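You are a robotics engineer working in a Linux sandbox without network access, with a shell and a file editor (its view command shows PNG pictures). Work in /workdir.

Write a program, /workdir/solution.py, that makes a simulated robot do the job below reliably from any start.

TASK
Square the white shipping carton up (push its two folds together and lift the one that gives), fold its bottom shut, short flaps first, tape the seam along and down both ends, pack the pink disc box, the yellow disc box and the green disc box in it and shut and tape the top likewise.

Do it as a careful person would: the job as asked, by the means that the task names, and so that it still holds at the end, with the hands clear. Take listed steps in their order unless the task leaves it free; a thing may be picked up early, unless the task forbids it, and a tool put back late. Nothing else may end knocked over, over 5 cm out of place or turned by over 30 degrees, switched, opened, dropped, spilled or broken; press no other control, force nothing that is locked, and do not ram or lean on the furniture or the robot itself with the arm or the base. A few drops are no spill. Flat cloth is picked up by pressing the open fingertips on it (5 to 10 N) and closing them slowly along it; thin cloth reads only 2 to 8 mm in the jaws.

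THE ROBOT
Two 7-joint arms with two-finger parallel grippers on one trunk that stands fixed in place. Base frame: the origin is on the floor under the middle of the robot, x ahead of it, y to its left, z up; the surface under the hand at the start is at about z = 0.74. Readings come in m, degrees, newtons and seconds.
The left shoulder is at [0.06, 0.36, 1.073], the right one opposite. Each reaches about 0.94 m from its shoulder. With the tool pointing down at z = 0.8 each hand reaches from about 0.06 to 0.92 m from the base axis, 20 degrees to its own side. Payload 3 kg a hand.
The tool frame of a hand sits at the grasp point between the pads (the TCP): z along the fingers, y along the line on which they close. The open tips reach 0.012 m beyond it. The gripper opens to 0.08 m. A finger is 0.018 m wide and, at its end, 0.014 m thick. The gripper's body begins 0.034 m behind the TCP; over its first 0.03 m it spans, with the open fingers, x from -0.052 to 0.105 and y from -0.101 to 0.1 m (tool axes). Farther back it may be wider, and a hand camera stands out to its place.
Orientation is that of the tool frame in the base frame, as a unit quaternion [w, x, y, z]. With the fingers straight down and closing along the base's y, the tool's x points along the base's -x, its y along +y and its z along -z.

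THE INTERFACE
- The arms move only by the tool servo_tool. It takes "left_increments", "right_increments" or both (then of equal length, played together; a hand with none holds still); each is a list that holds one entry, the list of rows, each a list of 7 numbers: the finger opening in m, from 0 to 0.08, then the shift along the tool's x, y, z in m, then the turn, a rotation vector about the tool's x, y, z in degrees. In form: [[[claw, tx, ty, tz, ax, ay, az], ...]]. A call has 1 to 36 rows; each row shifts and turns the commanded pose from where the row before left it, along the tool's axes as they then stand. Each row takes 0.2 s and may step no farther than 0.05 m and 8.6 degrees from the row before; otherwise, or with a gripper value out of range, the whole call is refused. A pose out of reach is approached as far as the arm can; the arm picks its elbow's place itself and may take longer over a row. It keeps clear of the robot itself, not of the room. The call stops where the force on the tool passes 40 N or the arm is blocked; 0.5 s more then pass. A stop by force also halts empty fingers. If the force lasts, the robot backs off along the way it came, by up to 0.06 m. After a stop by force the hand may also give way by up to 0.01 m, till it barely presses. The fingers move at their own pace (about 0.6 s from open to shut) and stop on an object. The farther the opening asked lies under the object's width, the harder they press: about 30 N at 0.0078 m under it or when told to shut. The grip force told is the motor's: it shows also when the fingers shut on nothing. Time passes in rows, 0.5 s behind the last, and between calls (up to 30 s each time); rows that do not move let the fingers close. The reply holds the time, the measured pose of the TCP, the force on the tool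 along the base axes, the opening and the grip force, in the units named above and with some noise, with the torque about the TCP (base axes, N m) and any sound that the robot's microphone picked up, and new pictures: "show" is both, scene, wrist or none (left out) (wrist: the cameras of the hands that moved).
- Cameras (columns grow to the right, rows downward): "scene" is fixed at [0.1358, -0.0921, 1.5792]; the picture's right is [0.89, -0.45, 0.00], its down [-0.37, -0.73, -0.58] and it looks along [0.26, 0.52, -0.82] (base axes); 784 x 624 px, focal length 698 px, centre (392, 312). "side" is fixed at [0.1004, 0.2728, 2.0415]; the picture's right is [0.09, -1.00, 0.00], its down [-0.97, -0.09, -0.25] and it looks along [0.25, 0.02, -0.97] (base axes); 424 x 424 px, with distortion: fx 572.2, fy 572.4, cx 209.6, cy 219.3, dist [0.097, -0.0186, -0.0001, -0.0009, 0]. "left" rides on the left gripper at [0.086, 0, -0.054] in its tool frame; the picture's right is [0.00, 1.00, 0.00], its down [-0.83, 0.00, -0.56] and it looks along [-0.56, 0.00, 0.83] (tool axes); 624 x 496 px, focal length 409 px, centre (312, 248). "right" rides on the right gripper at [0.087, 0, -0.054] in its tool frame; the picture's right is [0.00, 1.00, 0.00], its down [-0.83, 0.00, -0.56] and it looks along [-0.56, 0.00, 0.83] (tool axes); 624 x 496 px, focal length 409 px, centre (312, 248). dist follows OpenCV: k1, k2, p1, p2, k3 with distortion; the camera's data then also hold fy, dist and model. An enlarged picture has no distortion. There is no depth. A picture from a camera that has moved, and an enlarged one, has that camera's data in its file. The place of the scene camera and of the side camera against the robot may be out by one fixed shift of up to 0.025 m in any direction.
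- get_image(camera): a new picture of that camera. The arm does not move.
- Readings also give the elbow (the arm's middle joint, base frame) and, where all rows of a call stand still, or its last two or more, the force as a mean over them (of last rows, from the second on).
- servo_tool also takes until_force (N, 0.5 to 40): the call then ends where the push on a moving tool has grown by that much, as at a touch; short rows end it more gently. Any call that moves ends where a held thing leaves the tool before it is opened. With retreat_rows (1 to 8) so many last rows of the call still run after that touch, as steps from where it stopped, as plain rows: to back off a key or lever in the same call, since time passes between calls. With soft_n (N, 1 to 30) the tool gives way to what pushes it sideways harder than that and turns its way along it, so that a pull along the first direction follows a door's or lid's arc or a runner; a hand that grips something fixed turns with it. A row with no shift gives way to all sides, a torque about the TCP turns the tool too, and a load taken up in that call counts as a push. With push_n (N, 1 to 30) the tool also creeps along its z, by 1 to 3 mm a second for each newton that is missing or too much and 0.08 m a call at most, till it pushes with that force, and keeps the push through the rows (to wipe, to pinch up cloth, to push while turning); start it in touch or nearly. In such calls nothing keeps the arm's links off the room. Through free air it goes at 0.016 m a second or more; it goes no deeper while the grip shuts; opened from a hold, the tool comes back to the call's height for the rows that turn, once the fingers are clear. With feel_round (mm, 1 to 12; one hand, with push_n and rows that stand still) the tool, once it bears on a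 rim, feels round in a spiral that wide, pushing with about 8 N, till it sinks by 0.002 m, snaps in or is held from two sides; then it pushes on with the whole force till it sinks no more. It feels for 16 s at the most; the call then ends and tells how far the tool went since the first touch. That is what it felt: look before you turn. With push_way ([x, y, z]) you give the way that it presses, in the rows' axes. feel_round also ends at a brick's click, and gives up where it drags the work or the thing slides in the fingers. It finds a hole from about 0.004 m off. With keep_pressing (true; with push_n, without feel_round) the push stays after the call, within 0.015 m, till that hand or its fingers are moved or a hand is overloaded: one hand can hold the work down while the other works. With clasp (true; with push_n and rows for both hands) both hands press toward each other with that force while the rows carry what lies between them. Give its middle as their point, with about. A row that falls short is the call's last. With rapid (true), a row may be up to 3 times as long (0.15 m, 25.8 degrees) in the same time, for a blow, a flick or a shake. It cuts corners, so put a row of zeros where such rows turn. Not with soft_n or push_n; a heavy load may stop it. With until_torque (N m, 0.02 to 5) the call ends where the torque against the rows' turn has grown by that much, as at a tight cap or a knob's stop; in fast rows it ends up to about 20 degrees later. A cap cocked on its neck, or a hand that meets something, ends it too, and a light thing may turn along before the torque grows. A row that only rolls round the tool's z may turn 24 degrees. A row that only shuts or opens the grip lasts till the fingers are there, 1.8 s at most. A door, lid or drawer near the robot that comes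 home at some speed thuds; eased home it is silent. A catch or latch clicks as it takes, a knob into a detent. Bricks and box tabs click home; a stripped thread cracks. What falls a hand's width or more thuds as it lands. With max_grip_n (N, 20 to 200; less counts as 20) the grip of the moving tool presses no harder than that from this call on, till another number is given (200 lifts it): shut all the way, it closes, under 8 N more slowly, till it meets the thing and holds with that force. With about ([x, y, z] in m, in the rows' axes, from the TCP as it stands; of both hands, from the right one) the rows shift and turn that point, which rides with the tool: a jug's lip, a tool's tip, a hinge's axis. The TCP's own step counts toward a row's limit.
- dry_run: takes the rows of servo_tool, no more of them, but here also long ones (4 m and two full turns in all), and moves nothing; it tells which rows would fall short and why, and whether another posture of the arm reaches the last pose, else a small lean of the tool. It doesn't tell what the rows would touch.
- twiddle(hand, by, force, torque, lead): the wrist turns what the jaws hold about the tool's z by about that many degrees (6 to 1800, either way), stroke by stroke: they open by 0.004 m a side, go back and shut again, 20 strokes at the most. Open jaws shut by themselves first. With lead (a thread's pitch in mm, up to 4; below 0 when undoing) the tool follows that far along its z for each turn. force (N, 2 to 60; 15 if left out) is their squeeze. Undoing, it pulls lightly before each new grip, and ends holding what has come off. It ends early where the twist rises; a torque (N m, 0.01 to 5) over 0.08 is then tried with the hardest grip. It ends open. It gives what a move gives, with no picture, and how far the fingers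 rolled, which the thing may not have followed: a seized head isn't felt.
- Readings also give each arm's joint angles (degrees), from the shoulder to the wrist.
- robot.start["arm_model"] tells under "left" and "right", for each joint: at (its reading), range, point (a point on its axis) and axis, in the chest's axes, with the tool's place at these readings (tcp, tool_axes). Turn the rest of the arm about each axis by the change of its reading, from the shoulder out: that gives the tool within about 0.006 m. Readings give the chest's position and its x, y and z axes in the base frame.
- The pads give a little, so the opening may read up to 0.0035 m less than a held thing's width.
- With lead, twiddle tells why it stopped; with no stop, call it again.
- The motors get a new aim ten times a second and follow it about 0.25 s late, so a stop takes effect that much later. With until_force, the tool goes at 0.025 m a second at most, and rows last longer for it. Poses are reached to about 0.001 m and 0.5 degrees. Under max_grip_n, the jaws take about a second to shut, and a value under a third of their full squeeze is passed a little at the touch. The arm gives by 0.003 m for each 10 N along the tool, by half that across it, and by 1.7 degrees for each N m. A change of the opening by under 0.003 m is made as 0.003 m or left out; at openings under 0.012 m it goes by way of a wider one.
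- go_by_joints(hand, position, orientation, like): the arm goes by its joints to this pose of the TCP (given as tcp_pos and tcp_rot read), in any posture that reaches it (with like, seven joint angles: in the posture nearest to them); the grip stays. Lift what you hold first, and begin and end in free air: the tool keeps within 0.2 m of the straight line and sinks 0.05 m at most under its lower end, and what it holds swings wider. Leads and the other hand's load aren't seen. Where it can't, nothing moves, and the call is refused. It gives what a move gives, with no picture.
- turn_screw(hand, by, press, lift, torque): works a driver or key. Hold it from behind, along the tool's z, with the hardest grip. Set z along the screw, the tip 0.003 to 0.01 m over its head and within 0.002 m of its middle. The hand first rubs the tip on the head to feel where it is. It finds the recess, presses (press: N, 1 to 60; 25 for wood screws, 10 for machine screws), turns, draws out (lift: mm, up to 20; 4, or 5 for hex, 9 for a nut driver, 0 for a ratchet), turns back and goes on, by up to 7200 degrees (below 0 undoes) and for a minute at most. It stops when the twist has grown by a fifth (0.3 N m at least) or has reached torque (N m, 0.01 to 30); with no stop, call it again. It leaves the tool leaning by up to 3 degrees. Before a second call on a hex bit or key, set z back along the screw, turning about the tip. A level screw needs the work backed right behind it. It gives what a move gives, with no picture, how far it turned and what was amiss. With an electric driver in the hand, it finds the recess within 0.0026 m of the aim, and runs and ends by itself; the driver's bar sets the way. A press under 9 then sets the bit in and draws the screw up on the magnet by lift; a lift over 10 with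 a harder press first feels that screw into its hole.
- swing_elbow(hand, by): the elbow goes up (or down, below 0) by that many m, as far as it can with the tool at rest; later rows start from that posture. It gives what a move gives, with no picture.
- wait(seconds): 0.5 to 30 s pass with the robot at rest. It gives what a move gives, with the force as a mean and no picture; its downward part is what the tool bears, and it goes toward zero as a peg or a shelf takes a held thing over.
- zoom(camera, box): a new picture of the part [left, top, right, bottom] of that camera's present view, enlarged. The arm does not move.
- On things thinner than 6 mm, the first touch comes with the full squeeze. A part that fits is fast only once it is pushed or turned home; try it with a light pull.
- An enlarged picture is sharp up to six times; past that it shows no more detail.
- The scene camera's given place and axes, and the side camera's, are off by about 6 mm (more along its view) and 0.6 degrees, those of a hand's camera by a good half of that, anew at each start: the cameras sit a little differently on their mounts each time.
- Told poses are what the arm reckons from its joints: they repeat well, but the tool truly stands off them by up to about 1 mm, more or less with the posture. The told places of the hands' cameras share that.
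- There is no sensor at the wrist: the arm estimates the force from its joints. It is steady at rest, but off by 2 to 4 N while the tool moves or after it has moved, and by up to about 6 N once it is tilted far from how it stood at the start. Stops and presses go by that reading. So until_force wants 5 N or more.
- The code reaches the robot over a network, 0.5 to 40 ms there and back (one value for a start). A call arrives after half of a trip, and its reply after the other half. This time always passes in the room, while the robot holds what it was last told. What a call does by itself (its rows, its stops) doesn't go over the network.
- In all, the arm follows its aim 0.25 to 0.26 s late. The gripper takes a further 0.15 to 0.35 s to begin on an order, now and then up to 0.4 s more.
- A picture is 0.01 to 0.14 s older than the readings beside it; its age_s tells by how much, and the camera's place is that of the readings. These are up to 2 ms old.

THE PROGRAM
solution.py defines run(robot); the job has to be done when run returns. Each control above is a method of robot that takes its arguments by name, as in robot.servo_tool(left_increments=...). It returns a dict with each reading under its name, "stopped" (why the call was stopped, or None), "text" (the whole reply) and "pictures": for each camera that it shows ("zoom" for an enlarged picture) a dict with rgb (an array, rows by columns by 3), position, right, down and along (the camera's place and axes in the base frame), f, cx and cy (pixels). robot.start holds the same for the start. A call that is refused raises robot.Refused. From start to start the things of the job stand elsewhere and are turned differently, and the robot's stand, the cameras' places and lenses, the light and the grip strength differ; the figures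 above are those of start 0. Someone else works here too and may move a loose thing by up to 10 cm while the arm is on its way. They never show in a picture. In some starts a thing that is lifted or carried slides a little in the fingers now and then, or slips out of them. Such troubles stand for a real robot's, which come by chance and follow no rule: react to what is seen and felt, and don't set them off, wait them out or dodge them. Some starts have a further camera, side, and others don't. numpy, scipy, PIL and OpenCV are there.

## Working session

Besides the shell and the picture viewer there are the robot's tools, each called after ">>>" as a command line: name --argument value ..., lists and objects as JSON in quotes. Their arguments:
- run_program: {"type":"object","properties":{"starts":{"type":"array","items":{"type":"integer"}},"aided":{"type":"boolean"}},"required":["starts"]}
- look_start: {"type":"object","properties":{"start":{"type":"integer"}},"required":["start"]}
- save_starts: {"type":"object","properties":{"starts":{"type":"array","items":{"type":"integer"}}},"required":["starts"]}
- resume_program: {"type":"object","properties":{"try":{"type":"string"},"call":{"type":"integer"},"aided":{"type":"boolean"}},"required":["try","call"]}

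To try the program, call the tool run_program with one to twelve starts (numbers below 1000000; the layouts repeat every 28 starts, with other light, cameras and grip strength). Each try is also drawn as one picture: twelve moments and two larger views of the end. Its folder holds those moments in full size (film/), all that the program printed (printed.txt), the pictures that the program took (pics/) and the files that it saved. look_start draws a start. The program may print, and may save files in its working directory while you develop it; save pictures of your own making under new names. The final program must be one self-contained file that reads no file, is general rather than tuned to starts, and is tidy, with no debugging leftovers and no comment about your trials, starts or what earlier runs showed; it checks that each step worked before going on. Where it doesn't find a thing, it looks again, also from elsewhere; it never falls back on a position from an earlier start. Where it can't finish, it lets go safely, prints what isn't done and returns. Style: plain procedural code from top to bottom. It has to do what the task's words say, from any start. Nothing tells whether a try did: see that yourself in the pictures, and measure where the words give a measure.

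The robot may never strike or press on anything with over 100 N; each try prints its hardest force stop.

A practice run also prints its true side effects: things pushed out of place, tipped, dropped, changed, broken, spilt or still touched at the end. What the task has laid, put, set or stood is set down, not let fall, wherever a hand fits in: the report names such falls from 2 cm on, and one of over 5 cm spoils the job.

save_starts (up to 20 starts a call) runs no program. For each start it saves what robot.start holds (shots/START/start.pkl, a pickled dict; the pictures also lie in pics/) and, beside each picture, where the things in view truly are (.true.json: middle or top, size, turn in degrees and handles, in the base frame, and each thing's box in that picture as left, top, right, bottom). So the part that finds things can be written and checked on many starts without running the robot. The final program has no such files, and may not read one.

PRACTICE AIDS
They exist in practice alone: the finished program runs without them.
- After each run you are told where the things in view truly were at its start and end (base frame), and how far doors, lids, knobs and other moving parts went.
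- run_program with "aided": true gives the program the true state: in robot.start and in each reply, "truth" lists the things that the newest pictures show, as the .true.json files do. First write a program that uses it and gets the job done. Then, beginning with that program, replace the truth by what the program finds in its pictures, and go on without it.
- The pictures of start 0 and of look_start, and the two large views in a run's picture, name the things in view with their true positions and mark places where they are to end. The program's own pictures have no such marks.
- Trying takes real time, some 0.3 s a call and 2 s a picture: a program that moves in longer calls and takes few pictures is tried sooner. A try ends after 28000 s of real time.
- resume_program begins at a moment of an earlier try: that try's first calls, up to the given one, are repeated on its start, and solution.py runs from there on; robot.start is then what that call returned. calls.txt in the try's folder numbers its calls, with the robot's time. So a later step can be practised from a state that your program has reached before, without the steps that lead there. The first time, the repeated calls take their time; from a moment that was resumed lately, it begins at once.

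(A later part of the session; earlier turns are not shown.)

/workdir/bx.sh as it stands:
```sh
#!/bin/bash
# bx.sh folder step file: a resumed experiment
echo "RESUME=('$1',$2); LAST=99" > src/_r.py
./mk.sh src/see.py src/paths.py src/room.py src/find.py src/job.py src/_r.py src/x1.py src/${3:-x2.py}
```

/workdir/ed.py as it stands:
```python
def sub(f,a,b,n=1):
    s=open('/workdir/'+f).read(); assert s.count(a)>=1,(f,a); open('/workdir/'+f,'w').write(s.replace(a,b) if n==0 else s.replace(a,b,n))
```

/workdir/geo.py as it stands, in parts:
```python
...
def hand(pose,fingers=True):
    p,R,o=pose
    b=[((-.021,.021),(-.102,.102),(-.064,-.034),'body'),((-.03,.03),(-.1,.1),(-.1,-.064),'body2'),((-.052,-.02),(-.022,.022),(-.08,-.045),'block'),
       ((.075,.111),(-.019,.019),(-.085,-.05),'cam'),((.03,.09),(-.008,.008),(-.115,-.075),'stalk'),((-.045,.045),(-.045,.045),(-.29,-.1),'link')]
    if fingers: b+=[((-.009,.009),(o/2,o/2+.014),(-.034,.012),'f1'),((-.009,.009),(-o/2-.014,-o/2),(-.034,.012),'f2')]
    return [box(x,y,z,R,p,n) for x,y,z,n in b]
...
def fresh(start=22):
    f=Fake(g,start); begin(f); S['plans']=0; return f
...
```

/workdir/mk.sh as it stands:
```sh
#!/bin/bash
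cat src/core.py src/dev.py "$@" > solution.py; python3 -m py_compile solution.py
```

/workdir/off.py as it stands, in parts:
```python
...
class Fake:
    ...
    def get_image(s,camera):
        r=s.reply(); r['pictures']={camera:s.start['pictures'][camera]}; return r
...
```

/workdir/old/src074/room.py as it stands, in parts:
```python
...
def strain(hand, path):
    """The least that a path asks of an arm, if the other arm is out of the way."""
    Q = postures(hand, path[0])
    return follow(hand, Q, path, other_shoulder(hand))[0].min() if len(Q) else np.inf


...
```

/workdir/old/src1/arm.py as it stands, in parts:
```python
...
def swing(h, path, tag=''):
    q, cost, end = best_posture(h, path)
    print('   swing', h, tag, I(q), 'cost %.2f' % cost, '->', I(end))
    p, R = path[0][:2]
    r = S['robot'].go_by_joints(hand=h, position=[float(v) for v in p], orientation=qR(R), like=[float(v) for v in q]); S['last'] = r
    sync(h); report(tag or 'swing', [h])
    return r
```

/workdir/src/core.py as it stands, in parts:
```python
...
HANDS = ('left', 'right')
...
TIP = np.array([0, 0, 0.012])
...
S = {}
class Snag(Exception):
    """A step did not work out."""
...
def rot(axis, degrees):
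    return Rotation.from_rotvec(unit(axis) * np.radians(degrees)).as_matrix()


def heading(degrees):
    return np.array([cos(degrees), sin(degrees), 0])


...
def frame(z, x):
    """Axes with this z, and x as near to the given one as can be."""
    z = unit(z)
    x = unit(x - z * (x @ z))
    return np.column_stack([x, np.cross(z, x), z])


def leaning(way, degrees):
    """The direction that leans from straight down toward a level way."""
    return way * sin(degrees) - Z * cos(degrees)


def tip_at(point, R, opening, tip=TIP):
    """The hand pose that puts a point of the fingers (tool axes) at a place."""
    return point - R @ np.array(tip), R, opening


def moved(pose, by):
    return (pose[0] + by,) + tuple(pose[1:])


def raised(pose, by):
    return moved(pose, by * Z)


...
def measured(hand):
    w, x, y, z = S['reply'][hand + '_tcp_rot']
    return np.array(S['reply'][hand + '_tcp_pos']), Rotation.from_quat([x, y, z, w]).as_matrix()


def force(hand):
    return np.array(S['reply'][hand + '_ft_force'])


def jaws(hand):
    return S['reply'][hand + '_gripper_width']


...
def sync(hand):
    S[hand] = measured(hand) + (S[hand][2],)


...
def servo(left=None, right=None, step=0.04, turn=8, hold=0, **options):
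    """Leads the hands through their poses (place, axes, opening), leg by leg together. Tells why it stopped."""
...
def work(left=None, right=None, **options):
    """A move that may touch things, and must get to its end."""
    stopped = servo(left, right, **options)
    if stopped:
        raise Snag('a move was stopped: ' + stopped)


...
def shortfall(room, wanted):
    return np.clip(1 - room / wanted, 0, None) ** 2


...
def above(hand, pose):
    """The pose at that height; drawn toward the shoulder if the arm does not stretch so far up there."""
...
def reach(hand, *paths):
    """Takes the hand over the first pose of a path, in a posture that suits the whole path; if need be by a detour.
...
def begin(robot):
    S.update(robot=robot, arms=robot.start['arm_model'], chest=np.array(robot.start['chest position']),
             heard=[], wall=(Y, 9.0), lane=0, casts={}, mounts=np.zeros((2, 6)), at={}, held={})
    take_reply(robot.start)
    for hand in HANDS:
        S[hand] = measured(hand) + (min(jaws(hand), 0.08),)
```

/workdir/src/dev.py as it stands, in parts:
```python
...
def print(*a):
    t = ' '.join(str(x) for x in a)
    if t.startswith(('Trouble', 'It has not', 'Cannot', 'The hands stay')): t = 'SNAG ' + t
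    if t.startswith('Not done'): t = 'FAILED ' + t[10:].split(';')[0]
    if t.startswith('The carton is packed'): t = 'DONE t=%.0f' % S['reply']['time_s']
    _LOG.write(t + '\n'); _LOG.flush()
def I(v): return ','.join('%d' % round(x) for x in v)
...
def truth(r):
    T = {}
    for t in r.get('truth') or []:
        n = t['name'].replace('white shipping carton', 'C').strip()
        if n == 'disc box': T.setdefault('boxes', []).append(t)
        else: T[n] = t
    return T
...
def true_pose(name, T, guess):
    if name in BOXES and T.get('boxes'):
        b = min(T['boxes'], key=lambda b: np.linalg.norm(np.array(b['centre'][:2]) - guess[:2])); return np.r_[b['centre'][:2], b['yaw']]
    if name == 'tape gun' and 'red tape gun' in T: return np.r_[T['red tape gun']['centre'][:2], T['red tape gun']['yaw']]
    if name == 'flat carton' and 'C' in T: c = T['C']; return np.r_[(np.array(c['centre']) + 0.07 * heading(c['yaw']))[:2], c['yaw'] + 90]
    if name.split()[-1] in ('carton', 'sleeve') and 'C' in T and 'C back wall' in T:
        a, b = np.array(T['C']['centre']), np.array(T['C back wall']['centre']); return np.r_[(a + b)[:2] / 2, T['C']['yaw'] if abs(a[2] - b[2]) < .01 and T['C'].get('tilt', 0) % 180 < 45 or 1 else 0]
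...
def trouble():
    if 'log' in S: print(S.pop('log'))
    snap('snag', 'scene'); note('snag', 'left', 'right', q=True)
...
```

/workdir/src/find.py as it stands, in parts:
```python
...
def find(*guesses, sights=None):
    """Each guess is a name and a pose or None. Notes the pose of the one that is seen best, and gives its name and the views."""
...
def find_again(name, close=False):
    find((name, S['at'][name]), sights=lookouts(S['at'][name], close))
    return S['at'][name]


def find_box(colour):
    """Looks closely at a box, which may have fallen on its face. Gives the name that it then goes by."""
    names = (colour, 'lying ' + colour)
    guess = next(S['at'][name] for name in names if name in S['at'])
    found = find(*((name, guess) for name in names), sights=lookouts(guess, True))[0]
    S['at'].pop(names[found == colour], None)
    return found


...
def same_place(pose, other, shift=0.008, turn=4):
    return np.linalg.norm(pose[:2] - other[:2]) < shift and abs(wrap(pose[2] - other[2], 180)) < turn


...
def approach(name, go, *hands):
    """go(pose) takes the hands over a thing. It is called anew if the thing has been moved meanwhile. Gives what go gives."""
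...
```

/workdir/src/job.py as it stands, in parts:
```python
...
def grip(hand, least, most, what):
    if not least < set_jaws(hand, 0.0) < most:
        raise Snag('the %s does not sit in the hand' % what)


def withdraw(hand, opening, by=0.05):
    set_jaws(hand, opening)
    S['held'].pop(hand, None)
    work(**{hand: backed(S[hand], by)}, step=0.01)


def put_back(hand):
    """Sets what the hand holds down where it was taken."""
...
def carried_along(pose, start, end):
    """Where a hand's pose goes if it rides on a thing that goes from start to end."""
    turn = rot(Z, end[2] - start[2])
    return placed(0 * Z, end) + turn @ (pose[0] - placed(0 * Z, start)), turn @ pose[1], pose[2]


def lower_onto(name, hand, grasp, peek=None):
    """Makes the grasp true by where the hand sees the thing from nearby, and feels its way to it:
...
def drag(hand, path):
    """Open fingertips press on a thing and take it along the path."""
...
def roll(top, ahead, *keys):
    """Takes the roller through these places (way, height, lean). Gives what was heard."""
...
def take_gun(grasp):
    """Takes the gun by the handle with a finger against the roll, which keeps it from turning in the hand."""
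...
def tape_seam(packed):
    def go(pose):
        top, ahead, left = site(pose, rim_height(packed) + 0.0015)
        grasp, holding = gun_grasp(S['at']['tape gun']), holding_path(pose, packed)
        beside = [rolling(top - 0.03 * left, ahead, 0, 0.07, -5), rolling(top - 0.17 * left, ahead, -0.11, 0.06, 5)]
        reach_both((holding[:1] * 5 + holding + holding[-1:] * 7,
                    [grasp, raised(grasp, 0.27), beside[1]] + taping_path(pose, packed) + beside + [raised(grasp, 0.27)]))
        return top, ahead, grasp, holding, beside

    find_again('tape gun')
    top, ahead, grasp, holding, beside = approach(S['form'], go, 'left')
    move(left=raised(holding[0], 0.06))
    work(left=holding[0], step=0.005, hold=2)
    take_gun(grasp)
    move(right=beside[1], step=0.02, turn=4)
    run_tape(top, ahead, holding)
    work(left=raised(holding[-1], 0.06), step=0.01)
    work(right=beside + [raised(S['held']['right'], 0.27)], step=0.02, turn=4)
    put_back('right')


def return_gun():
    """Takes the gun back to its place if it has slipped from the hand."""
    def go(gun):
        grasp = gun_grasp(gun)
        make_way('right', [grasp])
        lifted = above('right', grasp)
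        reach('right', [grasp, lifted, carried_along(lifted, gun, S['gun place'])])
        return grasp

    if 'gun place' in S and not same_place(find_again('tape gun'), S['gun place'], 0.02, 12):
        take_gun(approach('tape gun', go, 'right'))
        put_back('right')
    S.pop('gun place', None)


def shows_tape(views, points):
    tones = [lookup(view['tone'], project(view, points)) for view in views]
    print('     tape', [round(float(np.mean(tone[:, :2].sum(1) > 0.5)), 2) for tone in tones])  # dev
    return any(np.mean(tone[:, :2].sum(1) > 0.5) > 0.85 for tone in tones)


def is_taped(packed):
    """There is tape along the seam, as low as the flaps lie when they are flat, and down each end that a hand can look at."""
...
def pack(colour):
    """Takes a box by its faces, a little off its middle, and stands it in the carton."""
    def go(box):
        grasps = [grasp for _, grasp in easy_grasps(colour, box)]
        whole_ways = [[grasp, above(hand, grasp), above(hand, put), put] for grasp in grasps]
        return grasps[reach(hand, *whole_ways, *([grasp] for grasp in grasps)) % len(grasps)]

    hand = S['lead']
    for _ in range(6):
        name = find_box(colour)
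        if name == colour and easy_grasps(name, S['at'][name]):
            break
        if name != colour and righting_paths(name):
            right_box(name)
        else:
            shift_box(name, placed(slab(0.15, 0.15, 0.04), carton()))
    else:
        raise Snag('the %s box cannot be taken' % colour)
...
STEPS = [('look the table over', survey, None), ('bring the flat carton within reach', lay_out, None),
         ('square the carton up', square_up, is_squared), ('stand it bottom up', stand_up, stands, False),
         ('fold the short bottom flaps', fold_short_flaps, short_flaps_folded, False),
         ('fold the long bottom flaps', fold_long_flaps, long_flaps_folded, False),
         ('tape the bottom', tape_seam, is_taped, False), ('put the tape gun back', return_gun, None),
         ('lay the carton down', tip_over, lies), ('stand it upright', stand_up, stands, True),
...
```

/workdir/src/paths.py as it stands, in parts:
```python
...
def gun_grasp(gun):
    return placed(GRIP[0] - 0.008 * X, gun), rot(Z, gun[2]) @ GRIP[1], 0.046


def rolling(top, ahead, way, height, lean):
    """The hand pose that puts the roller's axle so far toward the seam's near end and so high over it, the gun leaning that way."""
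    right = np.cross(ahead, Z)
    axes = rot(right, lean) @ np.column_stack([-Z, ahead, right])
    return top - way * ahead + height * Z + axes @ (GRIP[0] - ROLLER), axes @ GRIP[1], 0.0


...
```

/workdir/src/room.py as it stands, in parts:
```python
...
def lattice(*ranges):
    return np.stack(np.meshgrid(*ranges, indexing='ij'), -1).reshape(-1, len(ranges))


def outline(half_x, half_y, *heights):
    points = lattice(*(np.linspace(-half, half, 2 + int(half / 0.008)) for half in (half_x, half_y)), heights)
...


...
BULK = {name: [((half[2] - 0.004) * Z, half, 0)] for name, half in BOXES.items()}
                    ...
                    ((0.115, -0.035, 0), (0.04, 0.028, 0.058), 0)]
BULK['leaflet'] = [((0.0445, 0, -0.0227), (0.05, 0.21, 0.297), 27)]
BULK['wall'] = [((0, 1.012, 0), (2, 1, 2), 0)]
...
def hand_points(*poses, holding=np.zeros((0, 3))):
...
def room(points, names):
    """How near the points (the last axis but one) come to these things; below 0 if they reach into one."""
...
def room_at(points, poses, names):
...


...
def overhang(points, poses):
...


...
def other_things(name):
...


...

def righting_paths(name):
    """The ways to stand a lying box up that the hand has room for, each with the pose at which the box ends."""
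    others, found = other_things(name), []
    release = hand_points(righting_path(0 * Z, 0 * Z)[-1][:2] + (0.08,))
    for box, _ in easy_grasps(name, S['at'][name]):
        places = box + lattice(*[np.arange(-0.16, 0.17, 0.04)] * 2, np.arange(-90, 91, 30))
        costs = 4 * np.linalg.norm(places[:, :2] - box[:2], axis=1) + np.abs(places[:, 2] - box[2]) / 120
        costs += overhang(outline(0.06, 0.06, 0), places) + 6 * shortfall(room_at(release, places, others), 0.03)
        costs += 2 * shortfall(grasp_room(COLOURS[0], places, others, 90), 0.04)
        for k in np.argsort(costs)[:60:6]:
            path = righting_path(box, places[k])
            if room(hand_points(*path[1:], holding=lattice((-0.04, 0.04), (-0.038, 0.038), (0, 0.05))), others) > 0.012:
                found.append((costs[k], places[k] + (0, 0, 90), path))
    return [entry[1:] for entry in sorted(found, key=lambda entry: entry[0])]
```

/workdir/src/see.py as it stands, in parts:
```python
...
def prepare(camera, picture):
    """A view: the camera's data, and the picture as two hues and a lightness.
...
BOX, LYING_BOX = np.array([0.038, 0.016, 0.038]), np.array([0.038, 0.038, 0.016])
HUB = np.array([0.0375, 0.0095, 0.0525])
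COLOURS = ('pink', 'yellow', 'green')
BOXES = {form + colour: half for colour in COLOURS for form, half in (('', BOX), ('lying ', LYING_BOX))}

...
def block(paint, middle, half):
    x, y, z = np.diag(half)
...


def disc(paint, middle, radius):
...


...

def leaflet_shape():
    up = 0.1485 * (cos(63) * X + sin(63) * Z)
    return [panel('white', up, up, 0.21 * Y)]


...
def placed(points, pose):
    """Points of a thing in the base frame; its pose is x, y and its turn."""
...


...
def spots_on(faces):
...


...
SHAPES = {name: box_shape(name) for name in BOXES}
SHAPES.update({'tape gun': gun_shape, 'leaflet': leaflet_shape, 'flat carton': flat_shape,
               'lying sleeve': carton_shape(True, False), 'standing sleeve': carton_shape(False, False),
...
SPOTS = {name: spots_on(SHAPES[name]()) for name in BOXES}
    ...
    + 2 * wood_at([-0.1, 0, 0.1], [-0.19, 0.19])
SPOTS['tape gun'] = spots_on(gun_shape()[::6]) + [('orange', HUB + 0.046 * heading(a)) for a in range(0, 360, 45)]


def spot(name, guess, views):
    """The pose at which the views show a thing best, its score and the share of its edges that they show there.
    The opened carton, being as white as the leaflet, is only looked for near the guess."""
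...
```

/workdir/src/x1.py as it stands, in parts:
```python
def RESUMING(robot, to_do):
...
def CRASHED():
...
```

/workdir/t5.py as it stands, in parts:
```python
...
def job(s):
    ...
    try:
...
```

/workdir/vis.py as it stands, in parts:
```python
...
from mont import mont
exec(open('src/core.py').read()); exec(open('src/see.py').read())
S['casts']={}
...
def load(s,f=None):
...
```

```bash
cd /workdir; python3 - <<'E'
from ed import sub
sub('src/see.py',"('lying ', LYING_BOX)","('fallen ', LYING_BOX)")
sub('src/see.py','''def leaflet_shape():''','''def fallen_gun_shape():
    """The gun on its other face, with its grey side plate on top."""
    plate = [(0.143, 0.047), (0.138, 0.056), (-0.043, 0.031), (-0.039, -0.023), (0.064, -0.023)]
    return block('red', np.array([-0.097, 0.018, 0.021]), (0.055, 0.0095, 0.016)) + [
        ('white', np.array([(x, y, 0.058) for x, y in plate])),
        disc('orange', HUB * MIRROR, 0.0545), disc('red', HUB * MIRROR + 0.001 * Z, 0.037)]


def leaflet_shape():''')
sub('src/see.py','''HUB = np.array([0.0375, 0.0095, 0.0525])
''','''HUB, MIRROR = np.array([0.0375, 0.0095, 0.0525]), np.array([1, -1, 1])
''')
sub('src/see.py',"""{'tape gun': gun_shape, 'leaflet'""","""{'tape gun': gun_shape, 'fallen tape gun': fallen_gun_shape, 'leaflet'""")
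sub('src/see.py','''for a in range(0, 360, 45)]

''','''for a in range(0, 360, 45)]
SPOTS['fallen tape gun'] = spots_on(fallen_gun_shape()[:6:5]) \\
    + [('orange', HUB * MIRROR + 0.046 * heading(a)) for a in range(-140, -30, 20)]

''')
sub('src/room.py','''BULK['leaflet']''','''BULK['fallen tape gun'] = [(middle * MIRROR, half, lean) for middle, half, lean in BULK['tape gun']]
BULK['leaflet']''')
sub('src/find.py','''def find_box(colour):
    """Looks closely at a box, which may have fallen on its face. Gives the name that it then goes by."""
    names = (colour, 'lying ' + colour)''','''def find_upright_or_fallen(thing):
    """Looks closely at a box or the gun, which may have fallen on another face. Gives the name that it then goes by."""
    names = (thing, 'fallen ' + thing)''')
sub('src/find.py',"names[found == colour]","names[found == thing]")
sub('src/job.py',"find_box(colour)","find_upright_or_fallen(colour)")
sub('src/paths.py','''def rolling(top''','''def turning_path(gun, place, side, lean):
    """The fingers hold the end of the fallen gun's handle like a hinge. They raise it about its roller end till it hangs,
    take it to the place, and lay it down on its right face. The hand's camera is on one side or the other."""
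    def hinge(pose, face, angle, tilt, lift=0.0):
        way, handle = heading(pose[2]), rot(Y, angle) @ (-0.288, -0.018 * face, 0.028)
        return placed(handle + (0.153, 0, lift), pose), frame(leaning(way, tilt), side * face * way), 0.0

    up = [hinge(gun, -1, angle, 0) for angle in range(0, 81, 10)] + [hinge(gun, -1, 85, 0, 0.09)]
    down = [hinge(place, 1, 85, lean, 0.09), hinge(place, 1, 70, lean + 15, 0.01)]
    return [up[0][:2] + (0.046,)] + up[1:] + down + [hinge(place, 1, angle, lean + 15 * angle / 70) for angle in range(70, -1, -10)]


def gun_press(gun, askew, lean):
    """Open fingertips on top of the gun, over its roll."""
    way = heading(gun[2] + askew)
    return tip_at(placed(np.array([0.03, 0, 0.057]), gun), frame(leaning(way, lean), way), 0.026, TIP - 0.009 * (lean > 0) * X)


def rolling(top''')
sub('src/room.py','''def righting_paths(name):''','''def returning_paths(name, gun):
    """The ways for the right hand to take the gun back to its place from this pose."""
    place, grasp = S['gun place'], gun_grasp(gun)
    paths = [turning_path(gun, place, side, lean) for side in (1, -1) for lean in (0, 20)] if 'fallen' in name \\
        else [[grasp, above('right', grasp), carried_along(above('right', grasp), gun, place)]]
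    return [path for path in paths if room(hand_points(path[0]), other_things(name)) > 0.008 and strain('right', path) < 10]


def handier_place(name):
    """A pose near its own place that the gun can be dragged to, and from which it can be taken."""
    gun, place = S['at'][name], S['gun place']
    poses = np.r_[place[:2], gun[2]] + lattice(*[np.arange(-0.12, 0.13, 0.03)] * 2, np.arange(-90, 91, 30))
    body = placed(outline(0.153, 0.06, 0.03), np.zeros(3))
    costs = 12 * np.linalg.norm(poses[:, :2] - place[:2], axis=1) + np.abs(poses[:, 2] - gun[2]) / 45
    costs += 6 * shortfall(room_at(body, poses, other_things(name)), 0.03) + overhang(outline(0.09, 0.05, 0), poses)
    for pose in poses[np.argsort(costs)[:120]]:
        if returning_paths(name, pose + (0.015, 0, 0)):
            return pose
    raise Snag('the tape gun lies where it cannot be taken')


def righting_paths(name):''')
old=open('src/job.py').read(); a=old.index('def return_gun():'); b=old.index('def shows_tape')
open('src/job.py','w').write(old[:a]+'''def drag_gun(name):
    def go(gun):
        goal = handier_place(name)
        print('   shift gun', I(gun * (1e3, 1e3, 1)), I(goal * (1e3, 1e3, 1)))  # dev
        presses = [gun_press(gun, askew, lean) for lean in (0, 25, 40) for askew in range(0, 360, 45)]
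        paths = [[press, carried_along(press, gun, goal)] for press in presses if room(hand_points(press), other_things(name)) > 0.008]
        return paths[reach('right', *paths)]

    drag('right', approach(name, go, 'right'))


def turn_gun_over(grasp, *swing):
    name = 'fallen tape gun'
    gun = S['at'][name]
    lower_onto(name, 'right', grasp, moved(grasp, 0.15 * Z + 0.1 * heading(gun[2]) + 0.05 * grasp[1][:, 0] * (grasp[1][:, 0] @ heading(gun[2]))))
    grip('right', 0.016, 0.025, 'tape gun')
    work(right=[carried_along(pose, gun, S['at'][name]) for pose in swing[:9]] + list(swing[9:]), step=0.008, turn=4, hold=2)
    withdraw('right', 0.046)
    S['at'][name] = S['gun place']


def return_gun():
    """Takes the gun back to its place if it has slipped from the hand."""
    def go(gun):
        paths = returning_paths(name, gun)
        return paths[reach('right', *paths)]

    for _ in range(6):
        if 'gun place' not in S:
            return
        name = find_upright_or_fallen('tape gun')
        if name == 'tape gun' and same_place(S['at'][name], S['gun place'], 0.02, 12):
            del S['gun place']
        elif not returning_paths(name, S['at'][name]):
            drag_gun(name)
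        elif name == 'tape gun':
            take_gun(approach(name, go, 'right')[0])
            put_back('right')
        else:
            turn_gun_over(*approach(name, go, 'right'))
    raise Snag('the tape gun does not come back to its place')


'''+old[b:])
sub('src/job.py','''    find_again('tape gun')
    top, ahead, grasp''','''    return_gun()
    find_again('tape gun')
    top, ahead, grasp''')
sub('src/job.py',"> 0.5) > 0.85 for","> 0.5) > 0.75 for")
sub('src/dev.py',"if name == 'tape gun' and 'red","if 'tape gun' in name and 'red")
E
grep -n "lying '" src/*.py sim.py; cat > t29.py <<'E'
from t5 import *
import geo; G=geo.g
from vis import draw
f=fresh(58); st=pickle.load(open('runs/096_start58/state16.pkl','rb')); S.update(st); S['offline']=1; S['robot']=f
P=[pickle.load(open('runs/099_start58/f%d.pkl'%k,'rb')) for k in range(4)]
for p in P:
    V=[prepare('right',p)]
    for n in ('tape gun','fallen tape gun'):
        pose,sc,sh=spot(n,None,V); print(n,I(pose*(1e3,1e3,1)),'%.1f %.2f'%(sc,sh),end=' | ')
    print()
S['gun place']=S['at'].pop('tape gun'); n='fallen tape gun'; S['at'][n]=np.array([.827,-.197,-154]); t=time.time()
print(len(returning_paths(n,S['at'][n]))); g_=handier_place(n); print(g_,time.time()-t)
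for side in (1,-1):
    for lean in (0,20): print(side,lean,strain('right',turning_path(g_,S['gun place'],side,lean)))
for p in turning_path(g_,S['gun place'],-1,0): print(I(p[0]*1e3),np.round(p[1][:,0],2),np.round(p[1][:,2],2))
E
python3 t29.py
```

```text
tape gun 1020,-103,25 16.7 0.68 | fallen tape gun 827,-196,206 53.9 0.75 | 
tape gun 1024,-96,27 7.3 0.46 | fallen tape gun 827,-196,206 49.2 0.68 | 
tape gun 435,539,0 0.0 0.00 | fallen tape gun 828,-197,205 50.8 0.70 | 
tape gun 887,98,299 0.0 0.00 | fallen tape gun 829,-196,207 43.2 0.64 | 
0
[   0.65800582   -0.15832133 -154.        ] 0.7984354496002197
1 0 59.349128839463646
1 20 0.514760252942751
-1 0 57.641156662392845
-1 20 0.4853235941869112
787,-115,768 [-0.9  -0.44  0.  ] [-0. -0. -1.]
779,-119,818 [-0.9  -0.44  0.  ] [-0. -0. -1.]
763,-127,865 [-0.9  -0.44  0.  ] [-0. -0. -1.]
740,-138,908 [-0.9  -0.44  0.  ] [-0. -0. -1.]
710,-153,947 [-0.9  -0.44  0.  ] [-0. -0. -1.]
675,-170,979 [-0.9  -0.44  0.  ] [-0. -0. -1.]
636,-189,1003 [-0.9  -0.44  0.  ] [-0. -0. -1.]
593,-210,1020 [-0.9  -0.44  0.  ] [-0. -0. -1.]
549,-232,1028 [-0.9  -0.44  0.  ] [-0. -0. -1.]
526,-243,1119 [-0.9  -0.44  0.  ] [-0. -0. -1.]
802,-95,1119 [-0.86 -0.51  0.  ] [ 0.  0. -1.]
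737,-133,1030 [-0.83 -0.49 -0.26] [ 0.22  0.13 -0.97]
737,-133,1020 [-0.83 -0.49 -0.26] [ 0.22  0.13 -0.97]
696,-157,1003 [-0.84 -0.49 -0.22] [ 0.19  0.11 -0.97]
658,-179,979 [-0.85 -0.5  -0.19] [ 0.16  0.09 -0.98]
624,-199,947 [-0.85 -0.5  -0.15] [ 0.13  0.08 -0.99]
596,-215,908 [-0.86 -0.5  -0.11] [ 0.1   0.06 -0.99]
574,-228,865 [-0.86 -0.5  -0.07] [ 0.06  0.04 -1.  ]
559,-237,818 [-0.86 -0.5  -0.04] [ 0.03  0.02 -1.  ]
551,-242,768 [-0.86 -0.51  0.  ] [ 0.  0. -1.]
```

```bash
cd /workdir; python3 - <<'E'
from ed import sub
old=open('src/paths.py').read(); a=old.index('def turning_path'); b=old.index('def gun_press')
open('src/paths.py','w').write(old[:a]+'''def turning_path(gun, place, side):
    """The fingers hold the end of the fallen gun's handle like a hinge. They raise it about its roller end till it hangs,
    take it to the place, and lay it down on its right face. The hand's camera is on one side or the other."""
    def hinge(pose, face, angle, lean, lift=0.0):
        way, handle = heading(pose[2]), rot(Y, angle) @ (-0.288, -0.018 * face, 0.028)
        return placed(handle + (0.153, 0, lift), pose), frame(leaning(way, lean), side * face * way), 0.0

    up = [hinge(gun, -1, angle, 0) for angle in range(0, 71, 10)] + [hinge(gun, -1, 84, -10, 0.08)]
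    down = [hinge(place, 1, 84, 35, 0.08)] + [hinge(place, 1, angle, 10 + 0.3 * angle) for angle in range(84, -1, -12)]
    return [up[0][:2] + (0.046,)] + up[1:] + down


'''+old[b:])
sub('src/room.py',"turning_path(gun, place, side, lean) for side in (1, -1) for lean in (0, 20)]","turning_path(gun, place, side) for side in (1, -1)]")
sub('src/job.py','''    work(right=[carried_along(pose, gun, S['at'][name]) for pose in swing[:9]] + list(swing[9:]), step=0.008, turn=4, hold=2)
''','''    for pose in [carried_along(pose, gun, S['at'][name]) for pose in swing[:8]] + [swing[8]]: work(right=pose, step=0.008, turn=4); gun_now()  # dev
    servo(right=raised(swing[9], -0.04), step=0.004, until_force=5)
    gun_now()  # dev
    more = max(S['right'][0][2] - swing[9][0][2], 0)
    for k, pose in enumerate(swing[10:]): work(right=raised(pose, more * (1 - k / 6)), step=0.008, turn=4); gun_now()  # dev
''')
open('src/dev.py','a').write('''def gun_now():
    t = [truth(S['robot'].get_image(camera=c)).get('red tape gun') for c in ('left', 'right')]; t = t[0] or t[1]
    print('     gun', t and (I(np.array(t['centre']) * 1e3), t['yaw'], t['tilt'], I((np.array(t['handles'][0]) - measured('right')[0]) * 1e3)), 'p', I(measured('right')[0] * 1e3), 'F', I(force('right')), 'g%.1f' % (jaws('right') * 1e3))
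''')
E
cat > src/x2.py <<'E'
def run(robot):
    begin(robot); RESUMING(robot, list(STEPS))
    for h in HANDS: sync(h); S[h] = S[h][:2] + (min(jaws(h), 0.08),)
    S['held'] = {}; S['gun place'] = S['at']['tape gun']
    try: return_gun()
    except Exception: CRASHED(); trouble()
    find_upright_or_fallen('tape gun')
E
./bx.sh 096_start58 16
```

```text
(no output)
```

>>> resume_program --try "096_start58" --call 448 --aided true

```text
start 58: the program ran to its end; ended at 1157 s after 85 calls; force stops 0; side effects: none; picture: runs/100_start58/film.png
truly, at the start (base frame, m): white shipping carton middle [0.553, 0.167, 0.741], turned -88.0 degrees; disc box middle [0.604, 0.334, 0.778], turned 118.0 degrees; white shipping carton inside top [0.508, 0.165, 0.813], turned -88.0 degrees; disc box middle [0.476, 0.361, 0.778], turned 31.0 degrees; disc box middle [0.737, 0.425, 0.778], turned 119.0 degrees; white shipping carton back bottom flap middle [0.473, 0.024, 0.75], turned to 0.0 degrees (shut 90.0, open 0.0); white shipping carton back wall middle [0.558, 0.027, 0.75], turned to 178.0 degrees (shut 90.0, open 0.0); white shipping carton right bottom flap middle [0.477, -0.006, 0.744], turned to -0.0 degrees (shut 90.0, open 0.0); white shipping carton right wall middle [0.559, -0.003, 0.744], turned to 2.0 degrees (shut 90.0, open 0.0); white shipping carton front bottom flap middle [0.468, 0.164, 0.741], turned to 0.0 degrees (shut 90.0, open 0.0); white shipping carton left bottom flap middle [0.47, 0.194, 0.747], turned to 0.0 degrees (shut 90.0, open 0.0); white shipping carton left wall middle [0.552, 0.197, 0.747], turned to 2.0 degrees (shut 90.0, open 0.0); white shipping carton back top flap middle [0.643, 0.03, 0.75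], turned to 0.0 degrees (shut 90.0, open 0.0); white shipping carton right top flap middle [0.641, 0.0, 0.744], turned to -0.0 degrees (shut 90.0, open 0.0); white shipping carton front top flap middle [0.638, 0.17, 0.741], turned to 0.0 degrees (shut 90.0, open 0.0); white shipping carton left top flap middle [0.634, 0.2, 0.747], turned to 0.0 degrees (shut 90.0, open 0.0)
truly, at the end (base frame, m): white shipping carton middle [0.554, 0.162, 0.791], turned 0.0 degrees; disc box middle [0.599, 0.117, 0.784], turned 180.0 degrees; disc box middle [0.598, 0.06, 0.784], turned 175.0 degrees; disc box middle [0.504, 0.118, 0.784], turned 180.0 degrees; white shipping carton back top flap middle [0.555, 0.044, 0.866], turned to 45.7 degrees (shut 90.0, open 0.0); white shipping carton back wall middle [0.555, 0.018, 0.791], turned to 90.2 degrees (shut 90.0, open 0.0); red tape gun middle [0.66, -0.158, 0.769], turned 31.0 degrees; white shipping carton left top flap middle [0.489, 0.09, 0.84], turned to 86.3 degrees (shut 90.0, open 0.0); white shipping carton right top flap middle [0.621, 0.091, 0.84], turned to 86.5 degrees (shut 90.0, open 0.0); white shipping carton front top flap middle [0.554, 0.137, 0.867], turned to 44.1 degrees (shut 90.0, open 0.0); white shipping carton left wall middle [0.453, 0.089, 0.791], turned to 89.8 degrees (shut 90.0, open 0.0); white shipping carton right wall middle [0.656, 0.091, 0.791], turned to 89.8 degrees (shut 90.0, open 0.0); folded baby t-shirt middle [0.639, -0.421, 0.79], turned -90.0 degrees; folded baby t-shirt middle [0.639, -0.426, 0.77], turned -89.0 degrees; white shipping carton left bottom flap middle [0.489, 0.09, 0.745], turned to 89.7 degrees (shut 90.0, open 0.0); folded baby t-shirt middle [0.64, -0.419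, 0.75], turned -91.0 degrees
truly, parts that move: white shipping carton back bottom flap turns from 90 (shut) to 0 (open) degrees: 0 at the start, 0 to 90 on the way, 90 at the end; white shipping carton back wall turns from 90 (shut) to 0 (open) degrees: 178 at the start, 90.2 to 178 on the way, 90.2 at the end; white shipping carton right bottom flap turns from 90 (shut) to 0 (open) degrees: -0 at the start, -0 to 89.7 on the way, 89.7 at the end; white shipping carton right wall turns from 90 (shut) to 0 (open) degrees: 2 at the start, 2 to 89.8 on the way, 89.8 at the end; white shipping carton front bottom flap turns from 90 (shut) to 0 (open) degrees: 0 at the start, 0 to 90 on the way, 90 at the end; white shipping carton left bottom flap turns from 90 (shut) to 0 (open) degrees: 0 at the start, 0 to 89.7 on the way, 89.7 at the end; white shipping carton left wall turns from 90 (shut) to 0 (open) degrees: 2 at the start, 2 to 89.8 on the way, 89.8 at the end; white shipping carton back top flap turns from 90 (shut) to 0 (open) degrees: 0 at the start, 0 to 45.7 on the way, 45.7 at the end
```

```bash
cd /workdir; cut -c1-200 runs/100_start58/log.txt
```

```text
  see falltapegun 833,-198,203 q0.78 err 6,-1,-3
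   shift gun 833,-198,203 658,-158,203
  again falltapegun 827,-196,206 q0.79 err 0,1,0
  see falltapegun 656,-155,205 q0.81 err 0,1,-1
  again falltapegun 654,-158,205 q0.71 err -2,-2,-1
  again falltapegun 657,-157,203 q0.70 err 1,-1,-3
     gun ('652,-161,788', -156.0, 171, '-37,-16,-15') p 781,-124,817 F 0,-1,-4 g22.1
     gun ('642,-165,811', -156.0, 161, '-35,-15,-22') p 765,-130,863 F 1,1,-4 g22.1
     gun ('628,-172,833', -156.0, 151, '-31,-14,-29') p 741,-141,907 F -1,0,-4 g22.1
     gun ('611,-179,852', -156.0, 141, '-26,-11,-34') p 710,-154,945 F 0,0,-4 g22.1
     gun ('590,-187,868', -156.0, 131, '-20,-9,-39') p 674,-169,977 F 0,2,-7 g22.1
     gun ('567,-198,880', -156.0, 122, '-14,-7,-43') p 633,-187,1002 F -2,2,-4 g21.8
     gun ('538,-210,888', -156.0, 115, '-9,-5,-45') p 590,-206,1018 F 0,2,-7 g21.8
     gun ('495,-229,970', -155.0, 105, '-2,-1,-46') p 525,-234,1107 F 0,2,-7 g22.1
     gun ('819,-66,974', 28.0, 79, '15,9,-42') p 797,-98,1108 F -2,0,-6 g22.1
     gun ('821,-65,893', 28.0, 79, '16,8,-43') p 798,-97,1028 F 2,0,-4 g22.1
     gun ('775,-93,892', 29.0, 75, '18,10,-42') p 745,-129,1024 F -1,1,-1 g22.1
     gun ('747,-108,885', 30.0, 64, '25,14,-36') p 695,-157,1005 F 1,1,-2 g22.1
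     gun ('722,-123,872', 29.0, 51, '31,18,-29') p 649,-184,974 F 0,2,0 g22.1
     gun ('700,-134,853', 30.0, 38, '34,19,-21') p 611,-205,933 F 0,1,-3 g22.1
     gun ('683,-144,830', 30.0, 26, '38,22,-12') p 581,-223,884 F 0,1,-4 g22.1
     gun ('669,-152,803', 30.0, 14, '40,23,-3') p 559,-235,828 F -1,0,-1 g22.1
     gun ('661,-156,773', 30.0, 2, '40,22,7') p 549,-240,769 F -1,1,-4 g22.1
  see tapegun 661,-158,31 q0.84 err 1,0,0
  see tapegun 661,-158,31 q0.84 err 1,0,0
```

View /workdir/runs/100_start58/film.png

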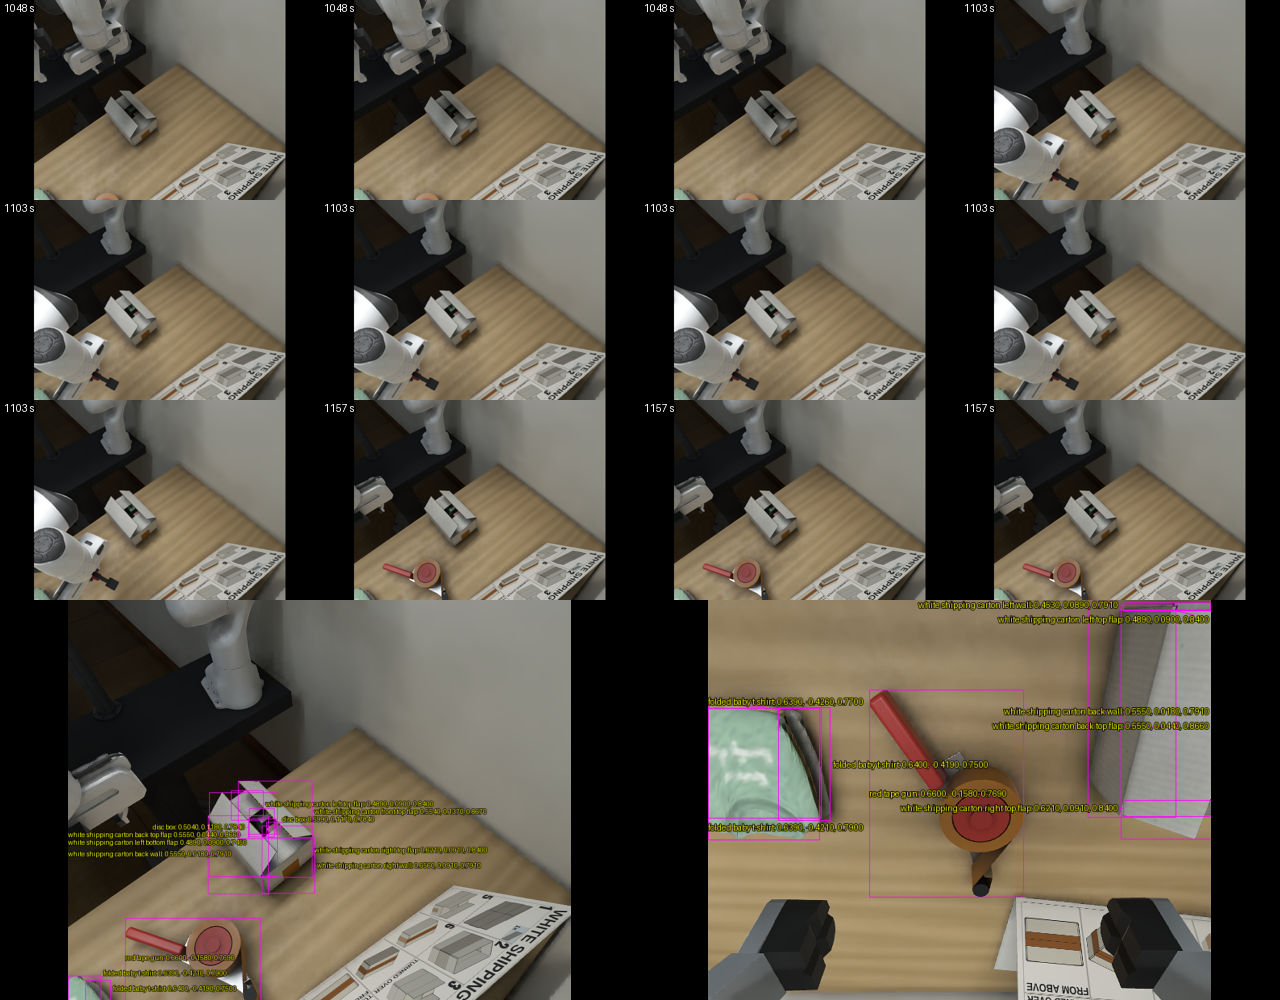

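```bash
cd /workdir; python3 - <<'E'
from ed import sub
sub('src/paths.py',"[hinge(place, 1, 84, 35, 0.08)] + [hinge(place, 1, angle, 10 + 0.3 * angle) for angle in range(84, -1, -12)]","[hinge(place, 1, 78, 35, 0.08)] + [hinge(place, 1, angle, 10 + 0.3 * angle) for angle in range(78, -1, -13)]")
old=open('src/job.py').read(); a=old.index('def turn_gun_over'); b=old.index('def return_gun')
open('src/job.py','w').write(old[:a]+'''def turn_gun_over(name, path):
    (grasp, *up), (touching, *down) = path[:-7], path[-7:]
    lower_onto(name, 'right', grasp, moved(grasp, 0.15 * (Z + heading(S['at'][name][2]))))
    grip('right', 0.016, 0.025, 'tape gun')
    work(right=up, step=0.008, turn=4, hold=3)
    servo(right=raised(touching, -0.03), step=0.004, until_force=5)
    work(right=down, step=0.008, turn=4, hold=2)
    withdraw('right', 0.046)
    S['at'][name] = S['gun place']


'''+old[b:])
sub('src/job.py',"turn_gun_over(*approach(name, go, 'right'))","turn_gun_over(name, approach(name, go, 'right'))")
E
grep -n "" runs/096_start81/calls.txt | awk '$2>536 && $2<552' | cut -c1-60 | tr '\n' ';'
cat > src/x2.py <<'E'
def run(robot):
    begin(robot); RESUMING(robot, list(STEPS))
    for h in HANDS: sync(h); S[h] = S[h][:2] + (min(jaws(h), 0.08),)
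    S['held'] = {}; S['gun place'] = S['at']['tape gun']
    try: print(is_taped(False)); return_gun()
    except Exception: CRASHED(); trouble()
    find_upright_or_fallen('tape gun')
E
./bx.sh 096_start81 6
```

```text
198:198 537.5 s servo_tool;199:199 539.4 s servo_tool;200:200 540.9 s wait;201:201 542.8 s servo_tool;202:202 544.4 s servo_tool;203:203 545.7 s servo_tool;204:204 548.7 s servo_tool;205:205 550.9 s servo_tool;206:206 550.9 s get_image;207:207 550.9 s get_image;
```

>>> resume_program --try "096_start81" --call 205 --aided true

```text
start 81: the program ran to its end; ended at 627 s after 31 calls; force stops 0; side effects: shirt pile was pushed out of place; picture: runs/101_start81/film.png
truly, at the start (base frame, m): white shipping carton middle [0.755, -0.305, 0.741], turned -120.0 degrees; disc box middle [0.811, -0.024, 0.778], turned 73.0 degrees; white shipping carton inside top [0.717, -0.283, 0.813], turned -120.0 degrees; disc box middle [0.766, -0.11, 0.778], turned 147.0 degrees; disc box middle [0.906, -0.153, 0.778], turned -31.0 degrees; white shipping carton back bottom flap middle [0.611, -0.383, 0.75], turned to 0.0 degrees (shut 90.0, open 0.0); white shipping carton right bottom flap middle [0.599, -0.411, 0.744], turned to -0.0 degrees (shut 90.0, open 0.0); white shipping carton front bottom flap middle [0.681, -0.262, 0.741], turned to 0.0 degrees (shut 90.0, open 0.0); white shipping carton left bottom flap middle [0.699, -0.238, 0.747], turned to 0.0 degrees (shut 90.0, open 0.0); white shipping carton back wall middle [0.685, -0.426, 0.75], turned to 178.0 degrees (shut 90.0, open 0.0); white shipping carton right wall middle [0.67, -0.452, 0.744], turned to 2.0 degrees (shut 90.0, open 0.0); red tape gun middle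 [0.435, -0.573, 0.769], turned -38.0 degrees; white shipping carton left wall middle [0.77, -0.279, 0.747], turned to 2.0 degrees (shut 90.0, open 0.0); white shipping carton back top flap middle [0.759, -0.469, 0.75], turned to 0.0 degrees (shut 90.0, open 0.0); white shipping carton front top flap middle [0.829, -0.348, 0.741], turned to 0.0 degrees (shut 90.0, open 0.0)
truly, at the end (base frame, m): white shipping carton middle [0.637, -0.22, 0.86], turned 174.0 degrees; disc box middle [0.811, -0.024, 0.778], turned 73.0 degrees; white shipping carton inside top [0.629, -0.292, 0.905], turned 174.0 degrees; disc box middle [0.766, -0.11, 0.778], turned 147.0 degrees; disc box middle [0.845, -0.189, 0.778], turned -31.0 degrees; red tape gun middle [0.367, -0.489, 0.767], turned -25.0 degrees; folded baby t-shirt middle [0.292, -0.753, 0.77], turned -134.0 degrees; folded baby t-shirt middle [0.298, -0.749, 0.75], turned -136.0 degrees; white shipping carton right bottom flap middle [0.56, -0.286, 0.907], turned to 89.8 degrees (shut 90.0, open 0.0); white shipping carton right wall middle [0.525, -0.281, 0.86], turned to 87.3 degrees (shut 90.0, open 0.0)
truly, parts that move: white shipping carton back bottom flap turns from 90 (shut) to 0 (open) degrees: 0 at the start, -1.9 to 90.3 on the way, 89.9 at the end; white shipping carton right bottom flap turns from 90 (shut) to 0 (open) degrees: -0 at the start, -0 to 108.6 on the way, 89.8 at the end; white shipping carton front bottom flap turns from 90 (shut) to 0 (open) degrees: 0 at the start, -1.5 to 90.3 on the way, 90.1 at the end; white shipping carton left bottom flap turns from 90 (shut) to 0 (open) degrees: 0 at the start, 0 to 107.8 on the way, 89.8 at the end; white shipping carton back wall turns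 from 90 (shut) to 0 (open) degrees: 178 at the start, 48.5 to 178 on the way, 92.7 at the end; white shipping carton right wall turns from 90 (shut) to 0 (open) degrees: 2 at the start, 2 to 131.5 on the way, 87.3 at the end; white shipping carton left wall turns from 90 (shut) to 0 (open) degrees: 2 at the start, 2 to 131.5 on the way, 87.3 at the end; white shipping carton back top flap turns from 90 (shut) to 0 (open) degrees: 0 at the start, -0.6 to 2.6 on the way, 1.4 at the end
```

```bash
cd /workdir; cut -c1-200 runs/101_start81/log.txt; grep -h "t-shirt" shots/81/pics/*.true.json | head -3; python3 - <<'E'
import pickle,glob
for f in sorted(glob.glob('/workdir/runs/101_start81/g*.pkl'))+['/workdir/runs/096_start81/g17.pkl','/workdir/runs/096_start81/g22.pkl']:
    p,T,K=pickle.load(open(f,'rb')); print(f[-19:],list(p),{k[:9]:(v.get('centre'),v.get('yaw'),v.get('tilt')) for k,v in T.items() if 'shirt' in k or 'gun' in k})
E
```

```text
  see stanslee 623,-291,-6,3,79,82,42,68 q0.51 err -3,0,0
     truth  fbf=90 bbf=90 rbf=90 rw=87 lbf=90 | C 637,-220,860 yaw 174 tilt 90
     tape [1.0, 1.0]
     tape [1.0, 1.0]
     tape [0.87]
True
  see falltapegun 351,-620,7 q0.74 err -1,2,-1
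   reach right rank 1.6 J -4,-66,-42,153,-38,87,-29 -> 55,-46,-115,165,-115,40,-95 
  again falltapegun 350,-622,7 q0.90 err -2,0,-1
  again falltapegun 350,-620,6 q0.79 err -2,2,-2
     ?? t=577.4 right drift from 27,-28,-70,155,-40,43,-16 to 27,-5,-96,172,-31,10,-43 not 24,-16,-100,168,-60,18,-24
     ?? t=580.7 right drift from 27,-5,-96,172,-31,10,-43 to -25,16,-17,163,70,5,-117 not 80,-17,-157,163,-73,7,-10
     !! t=619.2 stopped in row 5 (right hand): the arm was blocked (arm near the robot's body); the commanded pose is now the measured one
SNAG Traceback (most recent call last):
  File "solution.py", line 2177, in run
    try: print(is_taped(False)); return_gun()
                                 ~~~~~~~~~~^^
  File "solution.py", line 2002, in return_gun
    turn_gun_over(name, approach(name, go, 'right'))
    ~~~~~~~~~~~~~^^^^^^^^^^^^^^^^^^^^^^^^^^^^^^^^^^^
  File "solution.py", line 1979, in turn_gun_over
    work(right=down, step=0.008, turn=4, hold=2)
    ~~~~^^^^^^^^^^^^^^^^^^^^^^^^^^^^^^^^^^^^^^^^
  File "solution.py", line 178, in work
    raise Snag('a move was stopped: ' + stopped)
<run_path>.Snag: a move was stopped: stopped in row 5 (right hand): the arm was blocked (arm near the robot's body); the commanded pose is now the measured one

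   <snag> rw=87 rbf=90 bbf=90 fbf=90 | C 637,-220,860 yaw 174 tilt 90
[snag] t=619.2 | L p=459,5,1281 e=1,-1,-1 F=2,0,1 q=-3,-14,37,102,13,79,-28 | R p=343,-519,876 e=0,0,0 F=1,0,-2 g=22.0 q=-3,-15,-44,172,-70,8,-117
     ?? t=620.7 right drift from -3,-15,-44,172,-70,8,-117 to -2,-23,-45,174,-66,14,-122 not 5,-61,-29,162,-36,63,-140
     !! t=620.7 right hand out of reach, approached as far as the arm can: row 1 (row 1: the arm would meet the robot's body; short by 0.017 m and
     !! t=627.0 heard: thud
  see falltapegun 366,-486,334 q0.78 err -1,3,-1
101_start81/g19.pkl ['left', 'right'] {}
101_start81/g20.pkl ['right'] {}
101_start81/g21.pkl ['right'] {'red tape ': ([0.352, -0.622, 0.767], 8.0, 176), 'folded ba': ([0.292, -0.753, 0.77], -134.0, 0)}
101_start81/g22.pkl ['right'] {'folded ba': ([0.298, -0.749, 0.75], -136.0, 0), 'red tape ': ([0.352, -0.622, 0.767], 8.0, 176)}
101_start81/g23.pkl ['right'] {'red tape ': ([0.352, -0.622, 0.767], 8.0, 176), 'folded ba': ([0.298, -0.749, 0.75], -136.0, 0)}
101_start81/g24.pkl ['scene'] {'red tape ': ([0.287, -0.442, 0.774], 137.0, 136), 'folded ba': ([0.298, -0.749, 0.75], -136.0, 0)}
101_start81/g25.pkl ['right'] {'red tape ': ([0.367, -0.489, 0.767], -25.0, 174), 'folded ba': ([0.298, -0.749, 0.75], -136.0, 0)}
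096_start81/g17.pkl ['left', 'right'] {'red tape ': ([0.435, -0.573, 0.769], -38.0, 0)}
096_start81/g22.pkl ['left', 'right'] {}
```

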